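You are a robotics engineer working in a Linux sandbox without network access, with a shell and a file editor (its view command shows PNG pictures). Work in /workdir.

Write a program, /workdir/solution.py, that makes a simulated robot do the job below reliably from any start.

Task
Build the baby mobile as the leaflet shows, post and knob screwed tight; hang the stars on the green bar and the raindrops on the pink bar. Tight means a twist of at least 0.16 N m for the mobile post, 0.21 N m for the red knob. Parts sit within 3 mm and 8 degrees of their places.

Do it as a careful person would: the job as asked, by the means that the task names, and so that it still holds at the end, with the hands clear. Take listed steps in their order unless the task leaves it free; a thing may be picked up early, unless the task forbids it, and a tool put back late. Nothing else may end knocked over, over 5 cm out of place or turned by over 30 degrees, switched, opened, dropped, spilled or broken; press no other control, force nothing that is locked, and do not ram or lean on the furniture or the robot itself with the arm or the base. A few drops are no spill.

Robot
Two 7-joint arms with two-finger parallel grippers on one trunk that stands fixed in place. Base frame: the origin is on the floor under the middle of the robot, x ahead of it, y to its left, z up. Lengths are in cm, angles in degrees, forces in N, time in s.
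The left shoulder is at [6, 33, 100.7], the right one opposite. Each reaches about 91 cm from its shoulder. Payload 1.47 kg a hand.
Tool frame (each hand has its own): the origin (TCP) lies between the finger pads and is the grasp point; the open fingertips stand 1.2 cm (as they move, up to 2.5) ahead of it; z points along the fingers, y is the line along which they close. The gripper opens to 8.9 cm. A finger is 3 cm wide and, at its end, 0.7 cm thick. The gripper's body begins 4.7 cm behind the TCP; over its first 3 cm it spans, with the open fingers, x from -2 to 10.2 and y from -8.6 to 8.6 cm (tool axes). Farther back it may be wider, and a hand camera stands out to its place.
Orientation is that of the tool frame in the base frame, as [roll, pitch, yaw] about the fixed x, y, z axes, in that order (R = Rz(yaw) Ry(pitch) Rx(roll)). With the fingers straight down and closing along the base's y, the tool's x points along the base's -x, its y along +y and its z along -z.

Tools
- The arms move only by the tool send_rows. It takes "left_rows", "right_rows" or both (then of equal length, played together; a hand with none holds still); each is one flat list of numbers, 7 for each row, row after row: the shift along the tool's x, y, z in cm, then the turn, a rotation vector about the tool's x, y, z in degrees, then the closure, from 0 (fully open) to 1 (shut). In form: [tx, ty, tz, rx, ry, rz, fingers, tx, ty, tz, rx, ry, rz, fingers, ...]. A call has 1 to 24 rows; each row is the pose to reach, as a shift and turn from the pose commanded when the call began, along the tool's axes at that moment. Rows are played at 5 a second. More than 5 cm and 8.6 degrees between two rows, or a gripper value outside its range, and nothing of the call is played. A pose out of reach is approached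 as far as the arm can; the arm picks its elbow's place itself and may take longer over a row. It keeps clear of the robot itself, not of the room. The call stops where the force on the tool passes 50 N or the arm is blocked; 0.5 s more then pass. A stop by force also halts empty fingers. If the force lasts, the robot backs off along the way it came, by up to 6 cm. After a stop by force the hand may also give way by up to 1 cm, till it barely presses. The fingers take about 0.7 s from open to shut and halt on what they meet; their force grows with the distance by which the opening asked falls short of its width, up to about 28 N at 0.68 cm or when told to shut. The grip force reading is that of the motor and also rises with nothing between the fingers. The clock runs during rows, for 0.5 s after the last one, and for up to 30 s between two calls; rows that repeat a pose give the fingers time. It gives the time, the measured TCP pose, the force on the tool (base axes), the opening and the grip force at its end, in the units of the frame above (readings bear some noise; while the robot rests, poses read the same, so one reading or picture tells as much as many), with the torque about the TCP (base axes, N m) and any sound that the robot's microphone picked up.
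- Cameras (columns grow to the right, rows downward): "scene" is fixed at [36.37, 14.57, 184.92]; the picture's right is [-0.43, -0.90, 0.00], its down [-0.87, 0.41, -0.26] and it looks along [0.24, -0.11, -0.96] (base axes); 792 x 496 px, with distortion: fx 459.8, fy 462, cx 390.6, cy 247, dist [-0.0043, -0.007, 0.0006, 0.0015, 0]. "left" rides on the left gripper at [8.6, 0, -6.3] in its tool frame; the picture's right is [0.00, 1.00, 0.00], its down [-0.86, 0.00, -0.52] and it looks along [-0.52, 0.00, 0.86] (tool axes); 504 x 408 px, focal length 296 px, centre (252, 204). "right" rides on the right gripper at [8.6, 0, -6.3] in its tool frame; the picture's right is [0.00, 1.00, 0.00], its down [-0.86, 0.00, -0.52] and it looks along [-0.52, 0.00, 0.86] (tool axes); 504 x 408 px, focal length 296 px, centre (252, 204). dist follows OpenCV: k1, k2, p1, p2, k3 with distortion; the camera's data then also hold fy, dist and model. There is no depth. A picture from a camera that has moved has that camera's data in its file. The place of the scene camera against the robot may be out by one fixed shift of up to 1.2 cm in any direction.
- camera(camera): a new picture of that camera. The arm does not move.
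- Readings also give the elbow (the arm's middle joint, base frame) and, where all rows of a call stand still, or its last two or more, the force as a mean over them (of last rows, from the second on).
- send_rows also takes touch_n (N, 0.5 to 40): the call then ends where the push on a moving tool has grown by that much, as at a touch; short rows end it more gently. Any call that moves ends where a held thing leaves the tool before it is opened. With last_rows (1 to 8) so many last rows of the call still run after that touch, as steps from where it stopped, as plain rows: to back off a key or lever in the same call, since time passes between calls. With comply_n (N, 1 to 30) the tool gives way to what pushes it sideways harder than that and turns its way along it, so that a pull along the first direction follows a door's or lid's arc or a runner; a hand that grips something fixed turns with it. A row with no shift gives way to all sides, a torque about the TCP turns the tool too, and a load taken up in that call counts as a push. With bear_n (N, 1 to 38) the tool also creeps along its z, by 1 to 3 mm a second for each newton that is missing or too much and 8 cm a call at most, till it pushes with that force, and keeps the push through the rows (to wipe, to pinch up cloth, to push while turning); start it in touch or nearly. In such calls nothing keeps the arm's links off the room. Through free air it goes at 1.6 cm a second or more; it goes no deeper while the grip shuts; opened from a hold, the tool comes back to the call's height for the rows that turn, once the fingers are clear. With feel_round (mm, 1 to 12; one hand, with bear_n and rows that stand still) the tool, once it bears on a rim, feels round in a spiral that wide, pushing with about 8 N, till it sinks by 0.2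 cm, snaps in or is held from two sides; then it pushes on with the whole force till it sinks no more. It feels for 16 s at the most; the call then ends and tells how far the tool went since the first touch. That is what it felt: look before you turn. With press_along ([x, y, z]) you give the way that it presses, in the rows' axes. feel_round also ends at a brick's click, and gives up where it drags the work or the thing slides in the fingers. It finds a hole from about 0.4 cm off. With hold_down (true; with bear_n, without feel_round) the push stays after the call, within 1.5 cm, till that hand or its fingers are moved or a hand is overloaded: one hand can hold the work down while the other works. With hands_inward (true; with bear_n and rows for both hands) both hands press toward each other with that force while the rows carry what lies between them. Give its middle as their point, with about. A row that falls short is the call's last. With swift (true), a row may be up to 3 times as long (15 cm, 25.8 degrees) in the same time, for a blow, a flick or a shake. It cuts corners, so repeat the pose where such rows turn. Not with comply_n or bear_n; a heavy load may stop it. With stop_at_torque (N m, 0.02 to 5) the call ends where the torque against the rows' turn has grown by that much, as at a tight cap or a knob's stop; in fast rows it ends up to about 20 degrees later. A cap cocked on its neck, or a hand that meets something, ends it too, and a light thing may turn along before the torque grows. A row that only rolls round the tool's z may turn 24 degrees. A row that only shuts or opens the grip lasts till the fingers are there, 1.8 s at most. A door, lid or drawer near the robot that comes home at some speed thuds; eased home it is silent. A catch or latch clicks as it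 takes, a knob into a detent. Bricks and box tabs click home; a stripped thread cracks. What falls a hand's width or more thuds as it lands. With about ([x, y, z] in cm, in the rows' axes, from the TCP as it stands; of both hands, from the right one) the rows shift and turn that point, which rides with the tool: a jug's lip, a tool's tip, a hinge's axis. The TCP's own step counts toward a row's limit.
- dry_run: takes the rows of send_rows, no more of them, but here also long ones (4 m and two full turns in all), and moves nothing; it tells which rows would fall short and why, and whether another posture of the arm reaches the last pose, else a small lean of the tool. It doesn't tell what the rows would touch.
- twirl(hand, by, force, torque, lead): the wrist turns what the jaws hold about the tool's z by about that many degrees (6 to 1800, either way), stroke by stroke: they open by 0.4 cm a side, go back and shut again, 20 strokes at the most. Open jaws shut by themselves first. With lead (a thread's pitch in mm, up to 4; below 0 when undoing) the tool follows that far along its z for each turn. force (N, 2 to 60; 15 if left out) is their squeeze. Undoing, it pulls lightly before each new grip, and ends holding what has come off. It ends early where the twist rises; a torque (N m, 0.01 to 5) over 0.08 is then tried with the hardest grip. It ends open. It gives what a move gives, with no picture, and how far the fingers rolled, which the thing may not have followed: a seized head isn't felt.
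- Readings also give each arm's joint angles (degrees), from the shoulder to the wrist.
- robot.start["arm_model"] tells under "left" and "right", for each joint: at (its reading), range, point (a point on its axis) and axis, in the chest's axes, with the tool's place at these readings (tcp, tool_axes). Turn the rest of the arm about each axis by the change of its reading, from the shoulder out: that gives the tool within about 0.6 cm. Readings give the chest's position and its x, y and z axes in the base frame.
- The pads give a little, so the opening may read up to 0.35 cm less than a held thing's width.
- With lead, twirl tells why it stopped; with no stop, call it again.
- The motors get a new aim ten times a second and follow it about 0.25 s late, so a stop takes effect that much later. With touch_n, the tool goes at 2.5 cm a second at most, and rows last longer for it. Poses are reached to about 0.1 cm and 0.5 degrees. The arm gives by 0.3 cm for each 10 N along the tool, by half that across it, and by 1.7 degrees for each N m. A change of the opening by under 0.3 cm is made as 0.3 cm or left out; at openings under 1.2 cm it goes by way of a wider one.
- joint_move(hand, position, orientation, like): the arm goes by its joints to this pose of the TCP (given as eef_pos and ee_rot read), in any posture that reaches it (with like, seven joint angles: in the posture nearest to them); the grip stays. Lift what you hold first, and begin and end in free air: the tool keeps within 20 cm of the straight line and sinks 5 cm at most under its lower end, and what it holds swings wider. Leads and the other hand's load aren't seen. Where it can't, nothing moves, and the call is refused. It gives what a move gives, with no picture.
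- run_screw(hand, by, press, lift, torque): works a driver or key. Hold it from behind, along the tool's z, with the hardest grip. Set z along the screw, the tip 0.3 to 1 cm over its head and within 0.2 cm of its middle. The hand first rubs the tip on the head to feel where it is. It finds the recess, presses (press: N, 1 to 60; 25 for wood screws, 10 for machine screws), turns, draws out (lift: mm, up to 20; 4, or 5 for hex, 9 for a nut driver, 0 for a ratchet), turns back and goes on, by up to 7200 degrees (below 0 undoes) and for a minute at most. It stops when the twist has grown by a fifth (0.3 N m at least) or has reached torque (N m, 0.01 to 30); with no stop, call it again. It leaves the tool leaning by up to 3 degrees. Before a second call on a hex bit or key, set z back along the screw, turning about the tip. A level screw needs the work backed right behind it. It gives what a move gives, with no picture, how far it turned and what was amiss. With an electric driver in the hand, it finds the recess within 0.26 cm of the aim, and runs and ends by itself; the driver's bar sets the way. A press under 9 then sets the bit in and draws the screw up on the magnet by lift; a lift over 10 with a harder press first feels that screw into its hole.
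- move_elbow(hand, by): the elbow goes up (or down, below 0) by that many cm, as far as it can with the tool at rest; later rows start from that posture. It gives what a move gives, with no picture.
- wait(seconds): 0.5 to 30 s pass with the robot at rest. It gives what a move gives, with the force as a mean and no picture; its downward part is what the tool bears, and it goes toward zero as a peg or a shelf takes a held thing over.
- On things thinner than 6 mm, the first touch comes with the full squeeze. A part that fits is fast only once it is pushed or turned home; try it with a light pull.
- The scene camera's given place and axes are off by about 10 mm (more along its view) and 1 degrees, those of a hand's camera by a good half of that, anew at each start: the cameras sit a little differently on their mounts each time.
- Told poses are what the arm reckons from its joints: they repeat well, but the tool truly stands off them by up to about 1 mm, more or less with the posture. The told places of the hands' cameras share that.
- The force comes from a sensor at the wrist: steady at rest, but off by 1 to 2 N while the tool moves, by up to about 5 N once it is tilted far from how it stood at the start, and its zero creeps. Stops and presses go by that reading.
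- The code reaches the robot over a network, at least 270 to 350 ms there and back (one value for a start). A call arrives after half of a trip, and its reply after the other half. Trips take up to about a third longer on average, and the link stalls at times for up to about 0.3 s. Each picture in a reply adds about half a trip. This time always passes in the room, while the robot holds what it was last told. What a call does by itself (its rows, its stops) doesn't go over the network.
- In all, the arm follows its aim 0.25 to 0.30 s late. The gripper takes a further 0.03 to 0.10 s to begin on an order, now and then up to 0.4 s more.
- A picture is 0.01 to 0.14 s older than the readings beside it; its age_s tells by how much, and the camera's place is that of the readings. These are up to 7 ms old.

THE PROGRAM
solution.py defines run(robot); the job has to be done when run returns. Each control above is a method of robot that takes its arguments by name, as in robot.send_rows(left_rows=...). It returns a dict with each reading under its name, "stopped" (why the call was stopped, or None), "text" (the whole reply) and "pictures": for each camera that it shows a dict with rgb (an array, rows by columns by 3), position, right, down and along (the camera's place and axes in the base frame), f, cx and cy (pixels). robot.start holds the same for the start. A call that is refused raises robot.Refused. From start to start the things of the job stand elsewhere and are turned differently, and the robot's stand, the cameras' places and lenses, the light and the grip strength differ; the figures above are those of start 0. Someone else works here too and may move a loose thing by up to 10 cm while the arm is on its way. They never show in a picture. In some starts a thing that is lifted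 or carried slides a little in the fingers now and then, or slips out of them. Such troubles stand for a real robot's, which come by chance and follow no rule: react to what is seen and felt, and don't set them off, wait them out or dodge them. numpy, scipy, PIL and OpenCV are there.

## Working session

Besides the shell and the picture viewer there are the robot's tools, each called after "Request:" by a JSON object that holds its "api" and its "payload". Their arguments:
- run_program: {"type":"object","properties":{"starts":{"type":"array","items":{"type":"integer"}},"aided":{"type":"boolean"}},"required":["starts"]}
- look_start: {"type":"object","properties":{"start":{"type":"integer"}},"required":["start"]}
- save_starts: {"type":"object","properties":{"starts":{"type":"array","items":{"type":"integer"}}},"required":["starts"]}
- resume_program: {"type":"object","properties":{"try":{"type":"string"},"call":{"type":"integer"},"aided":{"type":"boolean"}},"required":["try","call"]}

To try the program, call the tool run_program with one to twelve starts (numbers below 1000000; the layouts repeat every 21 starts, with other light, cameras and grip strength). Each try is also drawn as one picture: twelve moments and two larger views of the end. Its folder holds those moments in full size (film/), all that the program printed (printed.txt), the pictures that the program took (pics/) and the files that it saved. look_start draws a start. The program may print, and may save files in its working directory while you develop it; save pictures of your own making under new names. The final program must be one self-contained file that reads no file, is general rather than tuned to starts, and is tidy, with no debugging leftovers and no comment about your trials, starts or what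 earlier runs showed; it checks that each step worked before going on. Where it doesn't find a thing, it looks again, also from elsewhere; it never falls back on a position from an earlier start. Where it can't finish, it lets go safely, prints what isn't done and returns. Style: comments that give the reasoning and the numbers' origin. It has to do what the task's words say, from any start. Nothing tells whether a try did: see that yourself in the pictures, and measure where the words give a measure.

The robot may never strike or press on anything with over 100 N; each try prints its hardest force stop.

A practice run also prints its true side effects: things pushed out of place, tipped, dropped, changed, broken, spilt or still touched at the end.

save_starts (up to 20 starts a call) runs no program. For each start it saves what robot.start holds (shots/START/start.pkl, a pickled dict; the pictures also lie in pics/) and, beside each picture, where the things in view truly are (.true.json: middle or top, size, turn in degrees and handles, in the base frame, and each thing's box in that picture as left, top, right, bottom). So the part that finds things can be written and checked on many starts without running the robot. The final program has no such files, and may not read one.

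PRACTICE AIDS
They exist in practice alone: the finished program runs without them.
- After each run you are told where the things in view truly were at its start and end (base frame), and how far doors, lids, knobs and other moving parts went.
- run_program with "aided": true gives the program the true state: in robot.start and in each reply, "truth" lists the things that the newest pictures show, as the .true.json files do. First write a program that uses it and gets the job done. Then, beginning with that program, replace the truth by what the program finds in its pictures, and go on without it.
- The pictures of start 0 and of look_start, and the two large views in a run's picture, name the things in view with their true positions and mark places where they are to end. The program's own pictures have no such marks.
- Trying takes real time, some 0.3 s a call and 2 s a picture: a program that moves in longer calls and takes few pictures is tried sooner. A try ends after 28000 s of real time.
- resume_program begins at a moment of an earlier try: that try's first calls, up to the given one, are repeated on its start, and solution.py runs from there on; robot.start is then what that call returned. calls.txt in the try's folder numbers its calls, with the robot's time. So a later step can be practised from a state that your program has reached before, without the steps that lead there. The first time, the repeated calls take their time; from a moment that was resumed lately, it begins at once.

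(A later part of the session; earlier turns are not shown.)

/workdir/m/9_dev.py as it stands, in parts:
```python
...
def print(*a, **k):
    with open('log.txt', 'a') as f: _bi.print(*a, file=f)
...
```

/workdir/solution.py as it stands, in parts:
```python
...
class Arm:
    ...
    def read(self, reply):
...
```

Request:
{"api": "run_program", "payload": {"starts": [261,262,263,264,265,266,267,268,269,270,275,280]}}

```text
start 261: the program ran to its end; ended at 1736 s after 971 calls; force stops 0; side effects: none; picture: runs/063_start261/film.png
truly, at the start (base frame, cm): mobile foot middle [62.3, 3.4, 75.9], turned 175.0 degrees; mobile drum middle [77.3, 31.8, 75.5], turned -176.0 degrees; green cross bar middle [55.1, 37.7, 74.8], turned 93.0 degrees; pink cross bar middle [60.2, 31.0, 74.8], turned -90.0 degrees; wooden star middle [58.5, -11.5, 74.8], turned -67.0 degrees; wooden star middle [76.2, -23.3, 74.8], turned -127.0 degrees; wooden raindrop middle [60.8, -22.8, 74.8], turned -74.0 degrees; wooden raindrop middle [77.9, -9.1, 74.8], turned -83.0 degrees; mobile post middle [73.6, 21.3, 75.6], turned 0.0 degrees; red knob middle [84.1, -0.2, 75.4], turned 27.0 degrees
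truly, at the end (base frame, cm): mobile foot middle [60.9, 4.2, 75.9], turned 37.0 degrees; mobile drum middle [61.0, 4.2, 94.9], turned 51.0 degrees; green cross bar middle [61.0, 4.2, 97.2], turned 16.0 degrees; pink cross bar middle [61.0, 4.2, 97.2], turned -75.0 degrees; wooden star middle [71.7, 7.3, 93.9], turned 106.0 degrees; wooden star middle [50.1, 1.1, 93.9], turned -74.0 degrees; wooden raindrop middle [58.1, 15.1, 93.4], turned -165.0 degrees; wooden raindrop middle [63.8, -6.7, 93.4], turned 15.0 degrees; mobile post middle [60.9, 4.2, 87.8], turned 27.0 degrees; red knob middle [60.9, 4.2, 99.4], turned -53.0 degrees
Done: looking round.
Done: finding the parts.
Done: placing the foot.
Done: making room.
Done: screwing the post tight.
Done: stacking the drum.
Done: stacking the green bar.
Done: stacking the pink bar.
Done: screwing the knob tight.
Done: hanging the first star.
Done: hanging the second star.
Done: hanging the first raindrop.
Done: hanging the second raindrop.
Done: the last check.

start 262: the program ran to its end; ended at 1756 s after 940 calls; force stops 0; side effects: none; picture: runs/063_start262/film.png
truly, at the start (base frame, cm): mobile foot middle [56.0, 33.2, 75.9], turned -139.0 degrees; mobile drum middle [49.1, 50.2, 75.5], turned 175.0 degrees; green cross bar middle [32.3, 43.7, 74.8], turned -44.0 degrees; pink cross bar middle [31.0, 52.5, 74.8], turned -44.0 degrees; wooden star middle [59.7, 18.1, 74.8], turned -49.0 degrees; wooden star middle [82.2, 18.2, 74.8], turned -19.0 degrees; wooden raindrop middle [70.2, 8.2, 74.8], turned -48.0 degrees; wooden raindrop middle [76.6, 30.5, 74.8], turned -44.0 degrees; mobile post middle [63.1, 58.4, 75.6], turned -7.0 degrees; red knob middle [37.4, 59.1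, 75.4], turned -72.0 degrees
truly, at the end (base frame, cm): mobile foot middle [55.3, 33.5, 75.9], turned 69.0 degrees; mobile drum middle [55.4, 33.5, 94.9], turned -13.0 degrees; green cross bar middle [55.4, 33.5, 97.2], turned 26.0 degrees; pink cross bar middle [55.4, 33.5, 97.2], turned -66.0 degrees; wooden star middle [45.2, 28.5, 93.9], turned -64.0 degrees; wooden star middle [65.6, 38.4, 93.9], turned 115.0 degrees; wooden raindrop middle [59.9, 23.4, 93.4], turned 25.0 degrees; wooden raindrop middle [50.7, 43.8, 93.5], turned 26.0 degrees; mobile post middle [55.3, 33.5, 87.8], turned -136.0 degrees; red knob middle [55.3, 33.5, 99.4], turned 104.0 degrees
Done: looking round.
Done: finding the parts.
Done: placing the foot.
Done: making room.
Done: screwing the post tight.
Done: stacking the drum.
Done: stacking the green bar.
Done: stacking the pink bar.
Done: screwing the knob tight.
Done: hanging the first star.
Done: hanging the second star.
Done: hanging the first raindrop.
Trying again: the raindrop slipped out of the fingers.
Done: hanging the second raindrop.
Done: the last check.

start 263: the program ran to its end; ended at 1987 s after 1069 calls; force stops 0; side effects: none; picture: runs/063_start263/film.png
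truly, at the start (base frame, cm): mobile foot middle [65.9, -6.5, 75.9], turned -28.0 degrees; mobile drum middle [68.2, 24.9, 75.5], turned 176.0 degrees; green cross bar middle [52.6, 15.8, 74.8], turned 90.0 degrees; pink cross bar middle [60.2, 25.9, 74.8], turned -95.0 degrees; wooden star middle [59.2, -22.4, 74.8], turned -105.0 degrees; wooden star middle [73.5, -32.4, 74.8], turned -111.0 degrees; wooden raindrop middle [59.5, -34.6, 74.8], turned -108.0 degrees; wooden raindrop middle [73.3, -23.0, 74.8], turned -94.0 degrees; mobile post middle [88.0, 1.3, 75.6], turned -79.0 degrees; red knob middle [79.3, 15.0, 75.4], turned -119.0 degrees
truly, at the end (base frame, cm): mobile foot middle [56.6, -1.6, 75.9], turned -154.0 degrees; mobile drum middle [56.6, -1.7, 94.9], turned 19.0 degrees; green cross bar middle [56.6, -1.6, 97.2], turned 23.0 degrees; pink cross bar middle [56.6, -1.7, 97.2], turned 111.0 degrees; wooden star middle [46.1, -6.0, 93.9], turned -67.0 degrees; wooden star middle [67.1, 2.7, 93.9], turned 113.0 degrees; wooden raindrop middle [52.5, 9.0, 93.4], turned -159.0 degrees; wooden raindrop middle [60.7, -12.1, 93.4], turned 21.0 degrees; mobile post middle [56.6, -1.6, 87.8], turned 168.0 degrees; red knob middle [56.6, -1.6, 99.4], turned 87.0 degrees
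Done: looking round.
Done: finding the parts.
Done: placing the foot.
Done: making room.
Done: screwing the post tight.
Done: stacking the drum.
Done: stacking the green bar.
Done: stacking the pink bar.
Trying again: the knob catches on the post.
Done: screwing the knob tight.
Done: hanging the first star.
Done: hanging the second star.
Done: hanging the first raindrop.
Done: hanging the second raindrop.
Done: the last check.

start 264: the program ran to its end; ended at 2296 s after 1321 calls; force stops 0; side effects: none; picture: runs/063_start264/film.png
truly, at the start (base frame, cm): mobile foot middle [79.6, 1.6, 75.9], turned 10.0 degrees; mobile drum middle [72.9, 25.8, 75.5], turned -157.0 degrees; green cross bar middle [59.0, 26.0, 74.8], turned -90.0 degrees; pink cross bar middle [65.2, 26.0, 74.8], turned -90.0 degrees; wooden star middle [63.1, -17.3, 74.8], turned -84.0 degrees; wooden star middle [76.6, -27.7, 74.8], turned -98.0 degrees; wooden raindrop middle [63.1, -27.7, 74.8], turned -95.0 degrees; wooden raindrop middle [75.6, -17.5, 74.8], turned -81.0 degrees; mobile post middle [56.4, 7.0, 75.6], turned -73.0 degrees; red knob middle [71.5, 35.5, 75.4], turned -136.0 degrees
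truly, at the end (base frame, cm): mobile foot middle [65.3, 14.4, 75.9], turned -119.0 degrees; mobile drum middle [65.2, 14.4, 94.9], turned 56.0 degrees; green cross bar middle [65.3, 14.4, 97.2], turned 0.0 degrees; pink cross bar middle [65.2, 14.4, 97.2], turned -91.0 degrees; wooden star middle [54.1, 14.5, 93.9], turned -90.0 degrees; wooden star middle [76.4, 14.5, 93.9], turned 90.0 degrees; wooden raindrop middle [65.3, 25.7, 93.4], turned 180.0 degrees; wooden raindrop middle [65.2, 3.1, 93.4], turned 0.0 degrees; mobile post middle [65.3, 14.4, 87.8], turned 50.0 degrees; red knob middle [65.3, 14.4, 99.4], turned 69.0 degrees
Done: looking round.
Done: finding the parts.
Trying again: the foot slipped out of the fingers.
Trying again: the foot slipped out of the fingers.
Done: placing the foot.
Done: making room.
Done: screwing the post tight.
Done: stacking the drum.
Done: stacking the green bar.
Done: stacking the pink bar.
Done: screwing the knob tight.
Done: hanging the first star.
Done: hanging the second star.
Done: hanging the first raindrop.
Done: hanging the second raindrop.
Done: the last check.

start 265: the program ran to its end; ended at 1651 s after 994 calls; force stops 0; side effects: none; picture: runs/063_start265/film.png
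truly, at the start (base frame, cm): mobile foot middle [63.3, -14.4, 75.9], turned 73.0 degrees; mobile drum middle [72.0, 17.5, 75.5], turned -160.0 degrees; green cross bar middle [53.6, 12.9, 74.8], turned -85.0 degrees; pink cross bar middle [62.9, 12.1, 74.8], turned -83.0 degrees; wooden star middle [58.5, -31.9, 74.8], turned -60.0 degrees; wooden star middle [71.6, -42.5, 74.8], turned -115.0 degrees; wooden raindrop middle [57.0, -47.5, 74.8], turned -100.0 degrees; wooden raindrop middle [71.9, -30.3, 74.8], turned -111.0 degrees; mobile post middle [86.9, -13.7, 75.6], turned -153.0 degrees; red knob middle [82.7, -1.8, 75.4], turned -42.0 degrees
truly, at the end (base frame, cm): mobile foot middle [56.0, -2.7, 75.9], turned -87.0 degrees; mobile drum middle [56.0, -2.7, 94.9], turned 1.0 degrees; green cross bar middle [56.0, -2.7, 97.2], turned -166.0 degrees; pink cross bar middle [56.0, -2.7, 97.2], turned 104.0 degrees; wooden star middle [45.1, -5.3, 93.9], turned -77.0 degrees; wooden star middle [66.9, 0.0, 93.9], turned 104.0 degrees; wooden raindrop middle [58.7, -13.6, 93.4], turned 14.0 degrees; wooden raindrop middle [53.4, 8.2, 93.4], turned -166.0 degrees; mobile post middle [56.0, -2.7, 87.8], turned -167.0 degrees; red knob middle [56.0, -2.7, 99.4], turned -35.0 degrees
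Done: looking round.
Done: finding the parts.
Done: placing the foot.
Done: making room.
Done: screwing the post tight.
Done: stacking the drum.
Done: stacking the green bar.
Done: stacking the pink bar.
Done: screwing the knob tight.
Done: hanging the first star.
Done: hanging the second star.
Done: hanging the first raindrop.
Done: hanging the second raindrop.
Done: the last check.

start 266: the program ran to its end; ended at 1953 s after 1105 calls; force stops 0; side effects: none; picture: runs/063_start266/film.png
truly, at the start (base frame, cm): mobile foot middle [66.3, -8.8, 75.9], turned -73.0 degrees; mobile drum middle [84.1, -18.5, 75.5], turned 48.0 degrees; green cross bar middle [57.0, 22.0, 74.8], turned -89.0 degrees; pink cross bar middle [80.7, 5.7, 74.8], turned -8.0 degrees; wooden star middle [58.2, -28.3, 74.8], turned -83.0 degrees; wooden star middle [71.2, -40.5, 74.8], turned -95.0 degrees; wooden raindrop middle [59.8, -42.0, 74.8], turned -71.0 degrees; wooden raindrop middle [78.7, -28.6, 74.8], turned -113.0 degrees; mobile post middle [50.7, -12.8, 75.6], turned -98.0 degrees; red knob middle [71.9, 20.1, 75.4], turned 97.0 degrees
truly, at the end (base frame, cm): mobile foot middle [57.0, -2.6, 75.9], turned 163.0 degrees; mobile drum middle [57.1, -2.6, 94.9], turned 5.0 degrees; green cross bar middle [57.1, -2.6, 97.2], turned -158.0 degrees; pink cross bar middle [57.1, -2.6, 97.2], turned 112.0 degrees; wooden star middle [67.5, 1.6, 93.9], turned 112.0 degrees; wooden star middle [46.8, -6.7, 93.9], turned -68.0 degrees; wooden raindrop middle [53.0, 7.8, 93.4], turned -158.0 degrees; wooden raindrop middle [61.3, -13.1, 93.4], turned 22.0 degrees; mobile post middle [57.0, -2.6, 87.8], turned 40.0 degrees; red knob middle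 [57.0, -2.6, 99.4], turned -35.0 degrees
Done: looking round.
Done: finding the parts.
Done: placing the foot.
Trying again: the drum slipped out of the fingers.
Done: making room.
Done: screwing the post tight.
Done: stacking the drum.
Done: stacking the green bar.
Trying again: the fingers did not get the pink bar.
Done: stacking the pink bar.
Done: screwing the knob tight.
Done: hanging the first star.
Trying again: the star slipped out of the fingers.
Trying again: the star slipped out of the fingers.
Trying again: the star slipped out of the fingers.
Done: hanging the second star.
Done: hanging the first raindrop.
Done: hanging the second raindrop.
Done: the last check.

start 267: the program ran to its end; ended at 1834 s after 1011 calls; force stops 0; side effects: none; picture: runs/063_start267/film.png
truly, at the start (base frame, cm): mobile foot middle [68.9, 4.7, 75.9], turned -166.0 degrees; mobile drum middle [85.0, -1.2, 75.5], turned -41.0 degrees; green cross bar middle [53.6, 30.7, 74.8], turned -81.0 degrees; pink cross bar middle [77.1, 16.7, 74.8], turned 0.0 degrees; wooden star middle [58.9, -10.1, 74.8], turned -90.0 degrees; wooden star middle [80.3, -25.4, 74.8], turned -108.0 degrees; wooden raindrop middle [55.5, -18.5, 74.8], turned -75.0 degrees; wooden raindrop middle [71.4, -13.7, 74.8], turned -71.0 degrees; mobile post middle [78.9, 30.9, 75.6], turned 46.0 degrees; red knob middle [50.3, 4.6, 75.4], turned 79.0 degrees
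truly, at the end (base frame, cm): mobile foot middle [61.6, 4.8, 75.9], turned -139.0 degrees; mobile drum middle [61.6, 4.8, 94.9], turned -65.0 degrees; green cross bar middle [61.6, 4.8, 97.2], turned -3.0 degrees; pink cross bar middle [61.6, 4.8, 97.2], turned -94.0 degrees; wooden star middle [72.8, 4.3, 93.9], turned 87.0 degrees; wooden star middle [50.4, 5.4, 93.9], turned -93.0 degrees; wooden raindrop middle [62.5, 16.1, 93.4], turned -4.0 degrees; wooden raindrop middle [60.9, -6.4, 93.4], turned -4.0 degrees; mobile post middle [61.6, 4.8, 87.8], turned -140.0 degrees; red knob middle [61.6, 4.8, 99.4], turned 35.0 degrees
Done: looking round.
Done: finding the parts.
Done: placing the foot.
Done: making room.
Done: screwing the post tight.
Trying again: the left arm did not arrive: stopped in row 4 (left hand): the held thing left the tool; the commanded pose is now the measured one.
Done: stacking the drum.
Done: stacking the green bar.
Done: stacking the pink bar.
Done: screwing the knob tight.
Done: hanging the first star.
Done: hanging the second star.
Trying again: the raindrop slipped out of the fingers.
Done: hanging the first raindrop.
Done: hanging the second raindrop.
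Done: the last check.

start 268: the program ran to its end; ended at 2063 s after 1166 calls; force stops 0; side effects: none; picture: runs/063_start268/film.png
truly, at the start (base frame, cm): mobile foot middle [67.2, 1.5, 75.9], turned -100.0 degrees; mobile drum middle [77.8, 16.1, 75.5], turned -112.0 degrees; green cross bar middle [52.9, 33.4, 74.8], turned -86.0 degrees; pink cross bar middle [59.4, 29.7, 74.8], turned -94.0 degrees; wooden star middle [55.2, -14.5, 74.8], turned -92.0 degrees; wooden star middle [77.9, -22.9, 74.8], turned -124.0 degrees; wooden raindrop middle [59.2, -27.0, 74.8], turned -113.0 degrees; wooden raindrop middle [75.4, -11.9, 74.8], turned -79.0 degrees; mobile post middle [82.7, 28.5, 75.6], turned 156.0 degrees; red knob middle [71.5, 40.1, 75.4], turned 167.0 degrees
truly, at the end (base frame, cm): mobile foot middle [59.7, 1.3, 75.9], turned 131.0 degrees; mobile drum middle [59.7, 1.4, 94.9], turned 86.0 degrees; green cross bar middle [59.7, 1.4, 97.2], turned 11.0 degrees; pink cross bar middle [59.7, 1.4, 97.2], turned -80.0 degrees; wooden star middle [48.6, -0.7, 93.9], turned -79.0 degrees; wooden star middle [70.6, 3.6, 93.9], turned 101.0 degrees; wooden raindrop middle [57.8, 12.5, 93.4], turned -170.0 degrees; wooden raindrop middle [61.6, -9.6, 93.4], turned 10.0 degrees; mobile post middle [59.7, 1.3, 87.8], turned 68.0 degrees; red knob middle [59.7, 1.3, 99.4], turned 150.0 degrees
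Done: looking round.
Done: finding the parts.
Done: placing the foot.
Done: making room.
Done: screwing the post tight.
Done: stacking the drum.
Done: stacking the green bar.
Done: stacking the pink bar.
Trying again: the knob slipped out of the fingers.
Trying again: the left arm did not arrive: out of reach.
Trying again: the left arm has no free way.
Done: screwing the knob tight.
Trying again: the star slipped out of the fingers.
Done: hanging the first star.
Done: hanging the second star.
Done: hanging the first raindrop.
Done: hanging the second raindrop.
Done: the last check.

start 269: the program ran to its end; ended at 1882 s after 1031 calls; force stops 0; side effects: none; picture: runs/063_start269/film.png
truly, at the start (base frame, cm): mobile foot middle [61.4, 5.4, 75.9], turned 139.0 degrees; mobile drum middle [67.3, 29.1, 75.5], turned 143.0 degrees; green cross bar middle [53.0, 33.4, 74.8], turned -87.0 degrees; pink cross bar middle [58.7, 34.2, 74.8], turned -95.0 degrees; wooden star middle [59.3, -11.0, 74.8], turned -80.0 degrees; wooden star middle [77.2, -26.5, 74.8], turned -109.0 degrees; wooden raindrop middle [63.0, -26.8, 74.8], turned -130.0 degrees; wooden raindrop middle [70.7, -13.8, 74.8], turned -87.0 degrees; mobile post middle [79.8, -7.7, 75.6], turned -106.0 degrees; red knob middle [81.4, 32.0, 75.4], turned 67.0 degrees
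truly, at the end (base frame, cm): mobile foot middle [62.2, 4.6, 75.9], turned -12.0 degrees; mobile drum middle [62.2, 4.6, 94.9], turned -40.0 degrees; green cross bar middle [62.2, 4.6, 97.2], turned 173.0 degrees; pink cross bar middle [62.2, 4.6, 97.2], turned 83.0 degrees; wooden star middle [51.0, 6.0, 93.9], turned -97.0 degrees; wooden star middle [73.5, 3.3, 93.9], turned 85.0 degrees; wooden raindrop middle [63.6, 15.8, 93.4], turned 173.0 degrees; wooden raindrop middle [60.9, -6.5, 93.4], turned -7.0 degrees; mobile post middle [62.2, 4.6, 87.8], turned -1.0 degrees; red knob middle [62.2, 4.6, 99.4], turned -123.0 degrees
Done: looking round.
Done: finding the parts.
Done: placing the foot.
Done: making room.
Done: screwing the post tight.
Done: stacking the drum.
Done: stacking the green bar.
Done: stacking the pink bar.
Done: screwing the knob tight.
Trying again: the star slipped out of the fingers.
Done: hanging the first star.
Done: hanging the second star.
Done: hanging the first raindrop.
Done: hanging the second raindrop.
Done: the last check.

start 270: the program ran to its end; ended at 1724 s after 999 calls; force stops 0; side effects: none; picture: runs/063_start270/film.png
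truly, at the start (base frame, cm): mobile foot middle [63.8, 2.1, 75.9], turned -5.0 degrees; mobile drum middle [68.1, 32.7, 75.5], turned 36.0 degrees; green cross bar middle [51.6, 25.4, 74.8], turned 90.0 degrees; pink cross bar middle [58.4, 31.3, 74.8], turned -99.0 degrees; wooden star middle [54.5, -14.0, 74.8], turned -80.0 degrees; wooden star middle [78.7, -23.3, 74.8], turned -127.0 degrees; wooden raindrop middle [58.6, -22.5, 74.8], turned -84.0 degrees; wooden raindrop middle [74.8, -10.8, 74.8], turned -86.0 degrees; mobile post middle [88.4, 8.8, 75.6], turned -64.0 degrees; red knob middle [76.5, 17.7, 75.4], turned 135.0 degrees
truly, at the end (base frame, cm): mobile foot middle [61.1, 3.3, 75.9], turned 168.0 degrees; mobile drum middle [61.1, 3.3, 94.9], turned -156.0 degrees; green cross bar middle [61.1, 3.3, 97.2], turned 17.0 degrees; pink cross bar middle [61.1, 3.3, 97.2], turned -73.0 degrees; wooden star middle [50.3, 0.1, 93.9], turned -73.0 degrees; wooden star middle [71.9, 6.7, 93.9], turned 107.0 degrees; wooden raindrop middle [57.8, 14.0, 93.4], turned -163.0 degrees; wooden raindrop middle [64.3, -7.5, 93.4], turned 17.0 degrees; mobile post middle [61.1, 3.3, 87.8], turned -43.0 degrees; red knob middle [61.1, 3.3, 99.4], turned 33.0 degrees
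Done: looking round.
Done: finding the parts.
Done: placing the foot.
Done: making room.
Done: screwing the post tight.
Done: stacking the drum.
Done: stacking the green bar.
Done: stacking the pink bar.
Done: screwing the knob tight.
Done: hanging the first star.
Done: hanging the second star.
Done: hanging the first raindrop.
Done: hanging the second raindrop.
Done: the last check.

start 275: the program ran to its end; ended at 2644 s after 1445 calls; force stops 0; side effects: none; picture: runs/063_start275/film.png
truly, at the start (base frame, cm): mobile foot middle [67.9, -6.7, 75.9], turned -178.0 degrees; mobile drum middle [85.4, 18.3, 75.5], turned -22.0 degrees; green cross bar middle [64.1, 29.7, 74.8], turned 94.0 degrees; pink cross bar middle [70.2, 21.0, 74.8], turned -90.0 degrees; wooden star middle [68.1, -22.3, 74.8], turned -84.0 degrees; wooden star middle [81.6, -32.7, 74.8], turned -98.0 degrees; wooden raindrop middle [68.1, -32.7, 74.8], turned -95.0 degrees; wooden raindrop middle [80.6, -22.5, 74.8], turned -81.0 degrees; mobile post middle [60.9, 7.8, 75.2], turned 138.0 degrees; red knob middle [74.9, 31.2, 75.4], turned 174.0 degrees
truly, at the end (base frame, cm): mobile foot middle [67.0, 20.7, 75.9], turned -29.0 degrees; mobile drum middle [67.1, 20.6, 94.9], turned -174.0 degrees; green cross bar middle [67.0, 20.7, 97.2], turned -3.0 degrees; pink cross bar middle [67.0, 20.6, 97.2], turned 87.0 degrees; wooden star middle [55.7, 21.2, 93.9], turned -93.0 degrees; wooden star middle [78.4, 20.2, 93.9], turned 87.0 degrees; wooden raindrop middle [67.7, 31.9, 93.4], turned 177.0 degrees; wooden raindrop middle [66.5, 9.4, 93.4], turned -3.0 degrees; mobile post middle [67.0, 20.7, 87.8], turned -32.0 degrees; red knob middle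 [67.0, 20.7, 99.4], turned 63.0 degrees
Done: looking round.
Done: finding the parts.
Trying again: the fingers did not get the foot.
Trying again: the fingers did not get the foot.
Trying again: the fingers did not get the foot.
Trying again: the fingers did not get the foot.
Trying again: the foot slipped out of the fingers.
Done: placing the foot.
Done: making room.
Trying again: the post catches on the post.
Done: screwing the post tight.
Done: stacking the drum.
Done: stacking the green bar.
Done: stacking the pink bar.
Trying again: the knob slipped out of the fingers.
Done: screwing the knob tight.
Done: hanging the first star.
Done: hanging the second star.
Done: hanging the first raindrop.
Trying again: the raindrop slipped out of the fingers.
Done: hanging the second raindrop.
Done: the last check.

start 280: the program ran to its end; ended at 1743 s after 993 calls; force stops 0; side effects: none; picture: runs/063_start280/film.png
truly, at the start (base frame, cm): mobile foot middle [70.6, -4.0, 75.9], turned 3.0 degrees; mobile drum middle [75.5, 23.2, 75.5], turned 100.0 degrees; green cross bar middle [51.4, 25.6, 74.8], turned -86.0 degrees; pink cross bar middle [59.0, 33.6, 74.8], turned 101.0 degrees; wooden star middle [57.0, -23.5, 74.8], turned -117.0 degrees; wooden star middle [72.1, -30.8, 74.8], turned -84.0 degrees; wooden raindrop middle [54.9, -36.4, 74.8], turned -97.0 degrees; wooden raindrop middle [71.8, -19.9, 74.8], turned -88.0 degrees; mobile post middle [56.0, -1.0, 75.6], turned -69.0 degrees; red knob middle [68.1, 19.7, 75.4], turned -138.0 degrees
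truly, at the end (base frame, cm): mobile foot middle [64.4, 10.7, 75.9], turned -110.0 degrees; mobile drum middle [64.5, 10.7, 94.9], turned -13.0 degrees; green cross bar middle [64.4, 10.7, 97.2], turned -173.0 degrees; pink cross bar middle [64.4, 10.7, 97.2], turned 97.0 degrees; wooden star middle [53.2, 9.2, 94.0], turned -83.0 degrees; wooden star middle [75.6, 12.2, 93.9], turned 97.0 degrees; wooden raindrop middle [63.0, 22.0, 93.4], turned -173.0 degrees; wooden raindrop middle [65.8, -0.6, 93.4], turned 7.0 degrees; mobile post middle [64.4, 10.7, 87.8], turned -142.0 degrees; red knob middle [64.4, 10.7, 99.4], turned -111.0 degrees
Done: looking round.
Done: finding the parts.
Done: placing the foot.
Done: making room.
Done: screwing the post tight.
Done: stacking the drum.
Done: stacking the green bar.
Done: stacking the pink bar.
Done: screwing the knob tight.
Done: hanging the first star.
Done: hanging the second star.
Done: hanging the first raindrop.
Done: hanging the second raindrop.
Done: the last check.
```

```bash
cd /workdir && cmp solution.py runs/063_start280/solution.py && cat m/[0-8]*.py | cmp - solution.py && cp solution.py w/final_063.py && echo "solution.py is the build that ran"
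grep -nE "open\(|pickle|truth|aided|imread|np\.load|start [0-9]|trial|debug" solution.py
python - <<'E'
import numpy as np
# start: foot, drum, green(x,y,yaw), pink(x,y,yaw), stars, raindrops, knob  (true end poses as reported)
D={
261:((60.9,4.2),(61.0,4.2),(61.0,4.2,16),(61.0,4.2,-75),[(71.7,7.3),(50.1,1.1)],[(58.1,15.1),(63.8,-6.7)],(60.9,4.2)),
262:((55.3,33.5),(55.4,33.5),(55.4,33.5,26),(55.4,33.5,-66),[(45.2,28.5),(65.6,38.4)],[(59.9,23.4),(50.7,43.8)],(55.3,33.5)),
263:((56.6,-1.6),(56.6,-1.7),(56.6,-1.6,23),(56.6,-1.7,111),[(46.1,-6.0),(67.1,2.7)],[(52.5,9.0),(60.7,-12.1)],(56.6,-1.6)),
264:((65.3,14.4),(65.2,14.4),(65.3,14.4,0),(65.2,14.4,-91),[(54.1,14.5),(76.4,14.5)],[(65.3,25.7),(65.2,3.1)],(65.3,14.4)),
265:((56.0,-2.7),(56.0,-2.7),(56.0,-2.7,-166),(56.0,-2.7,104),[(45.1,-5.3),(66.9,0.0)],[(58.7,-13.6),(53.4,8.2)],(56.0,-2.7)),
266:((57.0,-2.6),(57.1,-2.6),(57.1,-2.6,-158),(57.1,-2.6,112),[(67.5,1.6),(46.8,-6.7)],[(53.0,7.8),(61.3,-13.1)],(57.0,-2.6)),
267:((61.6,4.8),(61.6,4.8),(61.6,4.8,-3),(61.6,4.8,-94),[(72.8,4.3),(50.4,5.4)],[(62.5,16.1),(60.9,-6.4)],(61.6,4.8)),
268:((59.7,1.3),(59.7,1.4),(59.7,1.4,11),(59.7,1.4,-80),[(48.6,-0.7),(70.6,3.6)],[(57.8,12.5),(61.6,-9.6)],(59.7,1.3)),
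269:((62.2,4.6),(62.2,4.6),(62.2,4.6,173),(62.2,4.6,83),[(51.0,6.0),(73.5,3.3)],[(63.6,15.8),(60.9,-6.5)],(62.2,4.6)),
270:((61.1,3.3),(61.1,3.3),(61.1,3.3,17),(61.1,3.3,-73),[(50.3,0.1),(71.9,6.7)],[(57.8,14.0),(64.3,-7.5)],(61.1,3.3)),
275:((67.0,20.7),(67.1,20.6),(67.0,20.7,-3),(67.0,20.6,87),[(55.7,21.2),(78.4,20.2)],[(67.7,31.9),(66.5,9.4)],(67.0,20.7)),
280:((64.4,10.7),(64.5,10.7),(64.4,10.7,-173),(64.4,10.7,97),[(53.2,9.2),(75.6,12.2)],[(63.0,22.0),(65.8,-0.6)],(64.4,10.7))}
for s,(f,d,g,p,st,rd,k) in D.items():
    out=[]
    for bar,os in ((g,st),(p,rd)):
        u=np.array([np.cos(np.radians(bar[2])),np.sin(np.radians(bar[2]))])
        for o in os:
            v=np.subtract(o,bar[:2]); out.append(np.hypot(abs(v@u)-11.26,u[0]*v[1]-u[1]*v[0]))
    print(s,'ornaments off (cm)',np.round(out,2),'bars off square',abs((g[2]-p[2])%180-90),'stack off',round(max(np.hypot(*np.subtract(x[:2],f)) for x in (d,g,p,k)),2))
E
for f in runs/063_*/printed.txt; do echo $f $(grep -cE "slipped|left the tool" $f); done; cat runs/063_*/printed.txt | grep -cE "slipped|left the tool"; cat runs/063_*/printed.txt | grep Trying | cut -c1-70 | sort | uniq -c
```

```text
solution.py is the build that ran
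261 ornaments off (cm) [0.12 0.08 0.03 0.12] bars off square 1 stack off 0.1
262 ornaments off (cm) [0.1  0.09 0.2  0.12] bars off square 2 stack off 0.1
263 ornaments off (cm) [0.14 0.17 0.2  0.13] bars off square 2 stack off 0.1
264 ornaments off (cm) [0.12 0.19 0.11 0.2 ] bars off square 1 stack off 0.1
265 ornaments off (cm) [0.13 0.04 0.04 0.13] bars off square 0 stack off 0.0
266 ornaments off (cm) [0.04 0.18 0.12 0.06] bars off square 0 stack off 0.1
267 ornaments off (cm) [0.1  0.05 0.13 0.09] bars off square 1 stack off 0.0
268 ornaments off (cm) [0.07 0.16 0.06 0.1 ] bars off square 1 stack off 0.1
269 ornaments off (cm) [0.04 0.14 0.04 0.1 ] bars off square 0 stack off 0.0
270 ornaments off (cm) [0.1  0.11 0.07 0.1 ] bars off square 0 stack off 0.0
275 ornaments off (cm) [0.11 0.18 0.12 0.1 ] bars off square 0 stack off 0.14
280 ornaments off (cm) [0.13 0.13 0.13 0.13] bars off square 0 stack off 0.1
runs/063_start261/printed.txt 0
runs/063_start262/printed.txt 1
runs/063_start263/printed.txt 0
runs/063_start264/printed.txt 2
runs/063_start265/printed.txt 0
runs/063_start266/printed.txt 4
runs/063_start267/printed.txt 2
runs/063_start268/printed.txt 2
runs/063_start269/printed.txt 1
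runs/063_start270/printed.txt 0
runs/063_start275/printed.txt 3
runs/063_start280/printed.txt 0
15
      1 Trying again: the drum slipped out of the fingers.
      4 Trying again: the fingers did not get the foot.
      1 Trying again: the fingers did not get the pink bar.
      3 Trying again: the foot slipped out of the fingers.
      1 Trying again: the knob catches on the post.
      2 Trying again: the knob slipped out of the fingers.
      1 Trying again: the left arm did not arrive: out of reach.
      1 Trying again: the left arm did not arrive: stopped in row 4 (left hand
      1 Trying again: the left arm has no free way.
      1 Trying again: the post catches on the post.
      3 Trying again: the raindrop slipped out of the fingers.
      5 Trying again: the star slipped out of the fingers.
```

View /workdir/runs/063_start275/film.png

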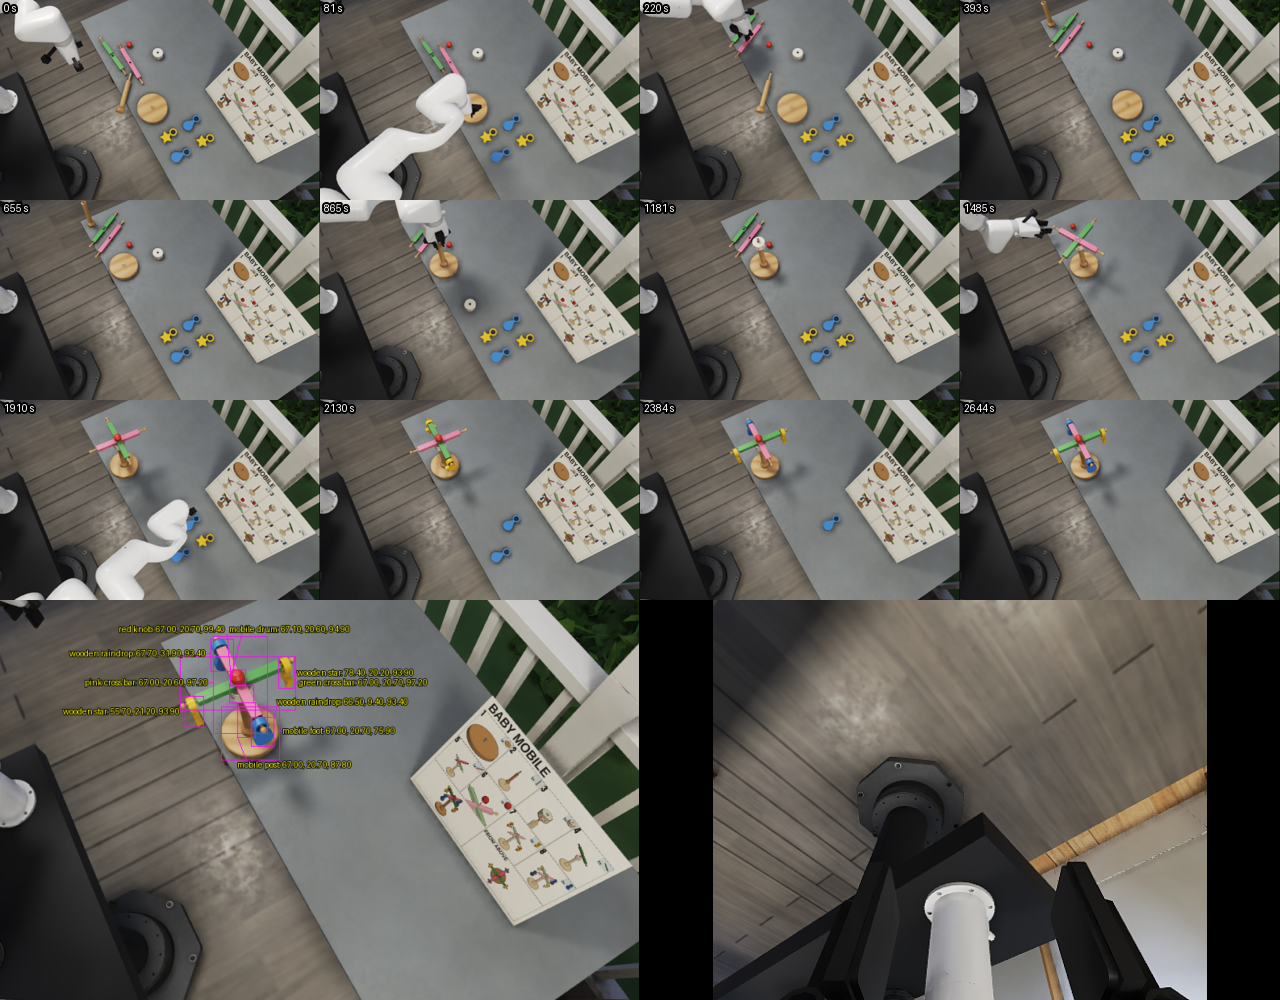

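```bash
cd /workdir && cmp solution.py w/final_063.py && echo "same as run 063" && python3 -c "import ast;ast.parse(open('solution.py').read());print('parses')" && wc -l solution.py && grep -nE "open\(|pickle|truth|np\.load|imread|imwrite|\.save\(" solution.py; ls runs | tail -13
```

```text
same as run 063
parses
2495 solution.py
062_start238
063_start261
063_start262
063_start263
063_start264
063_start265
063_start266
063_start267
063_start268
063_start269
063_start270
063_start275
063_start280
```

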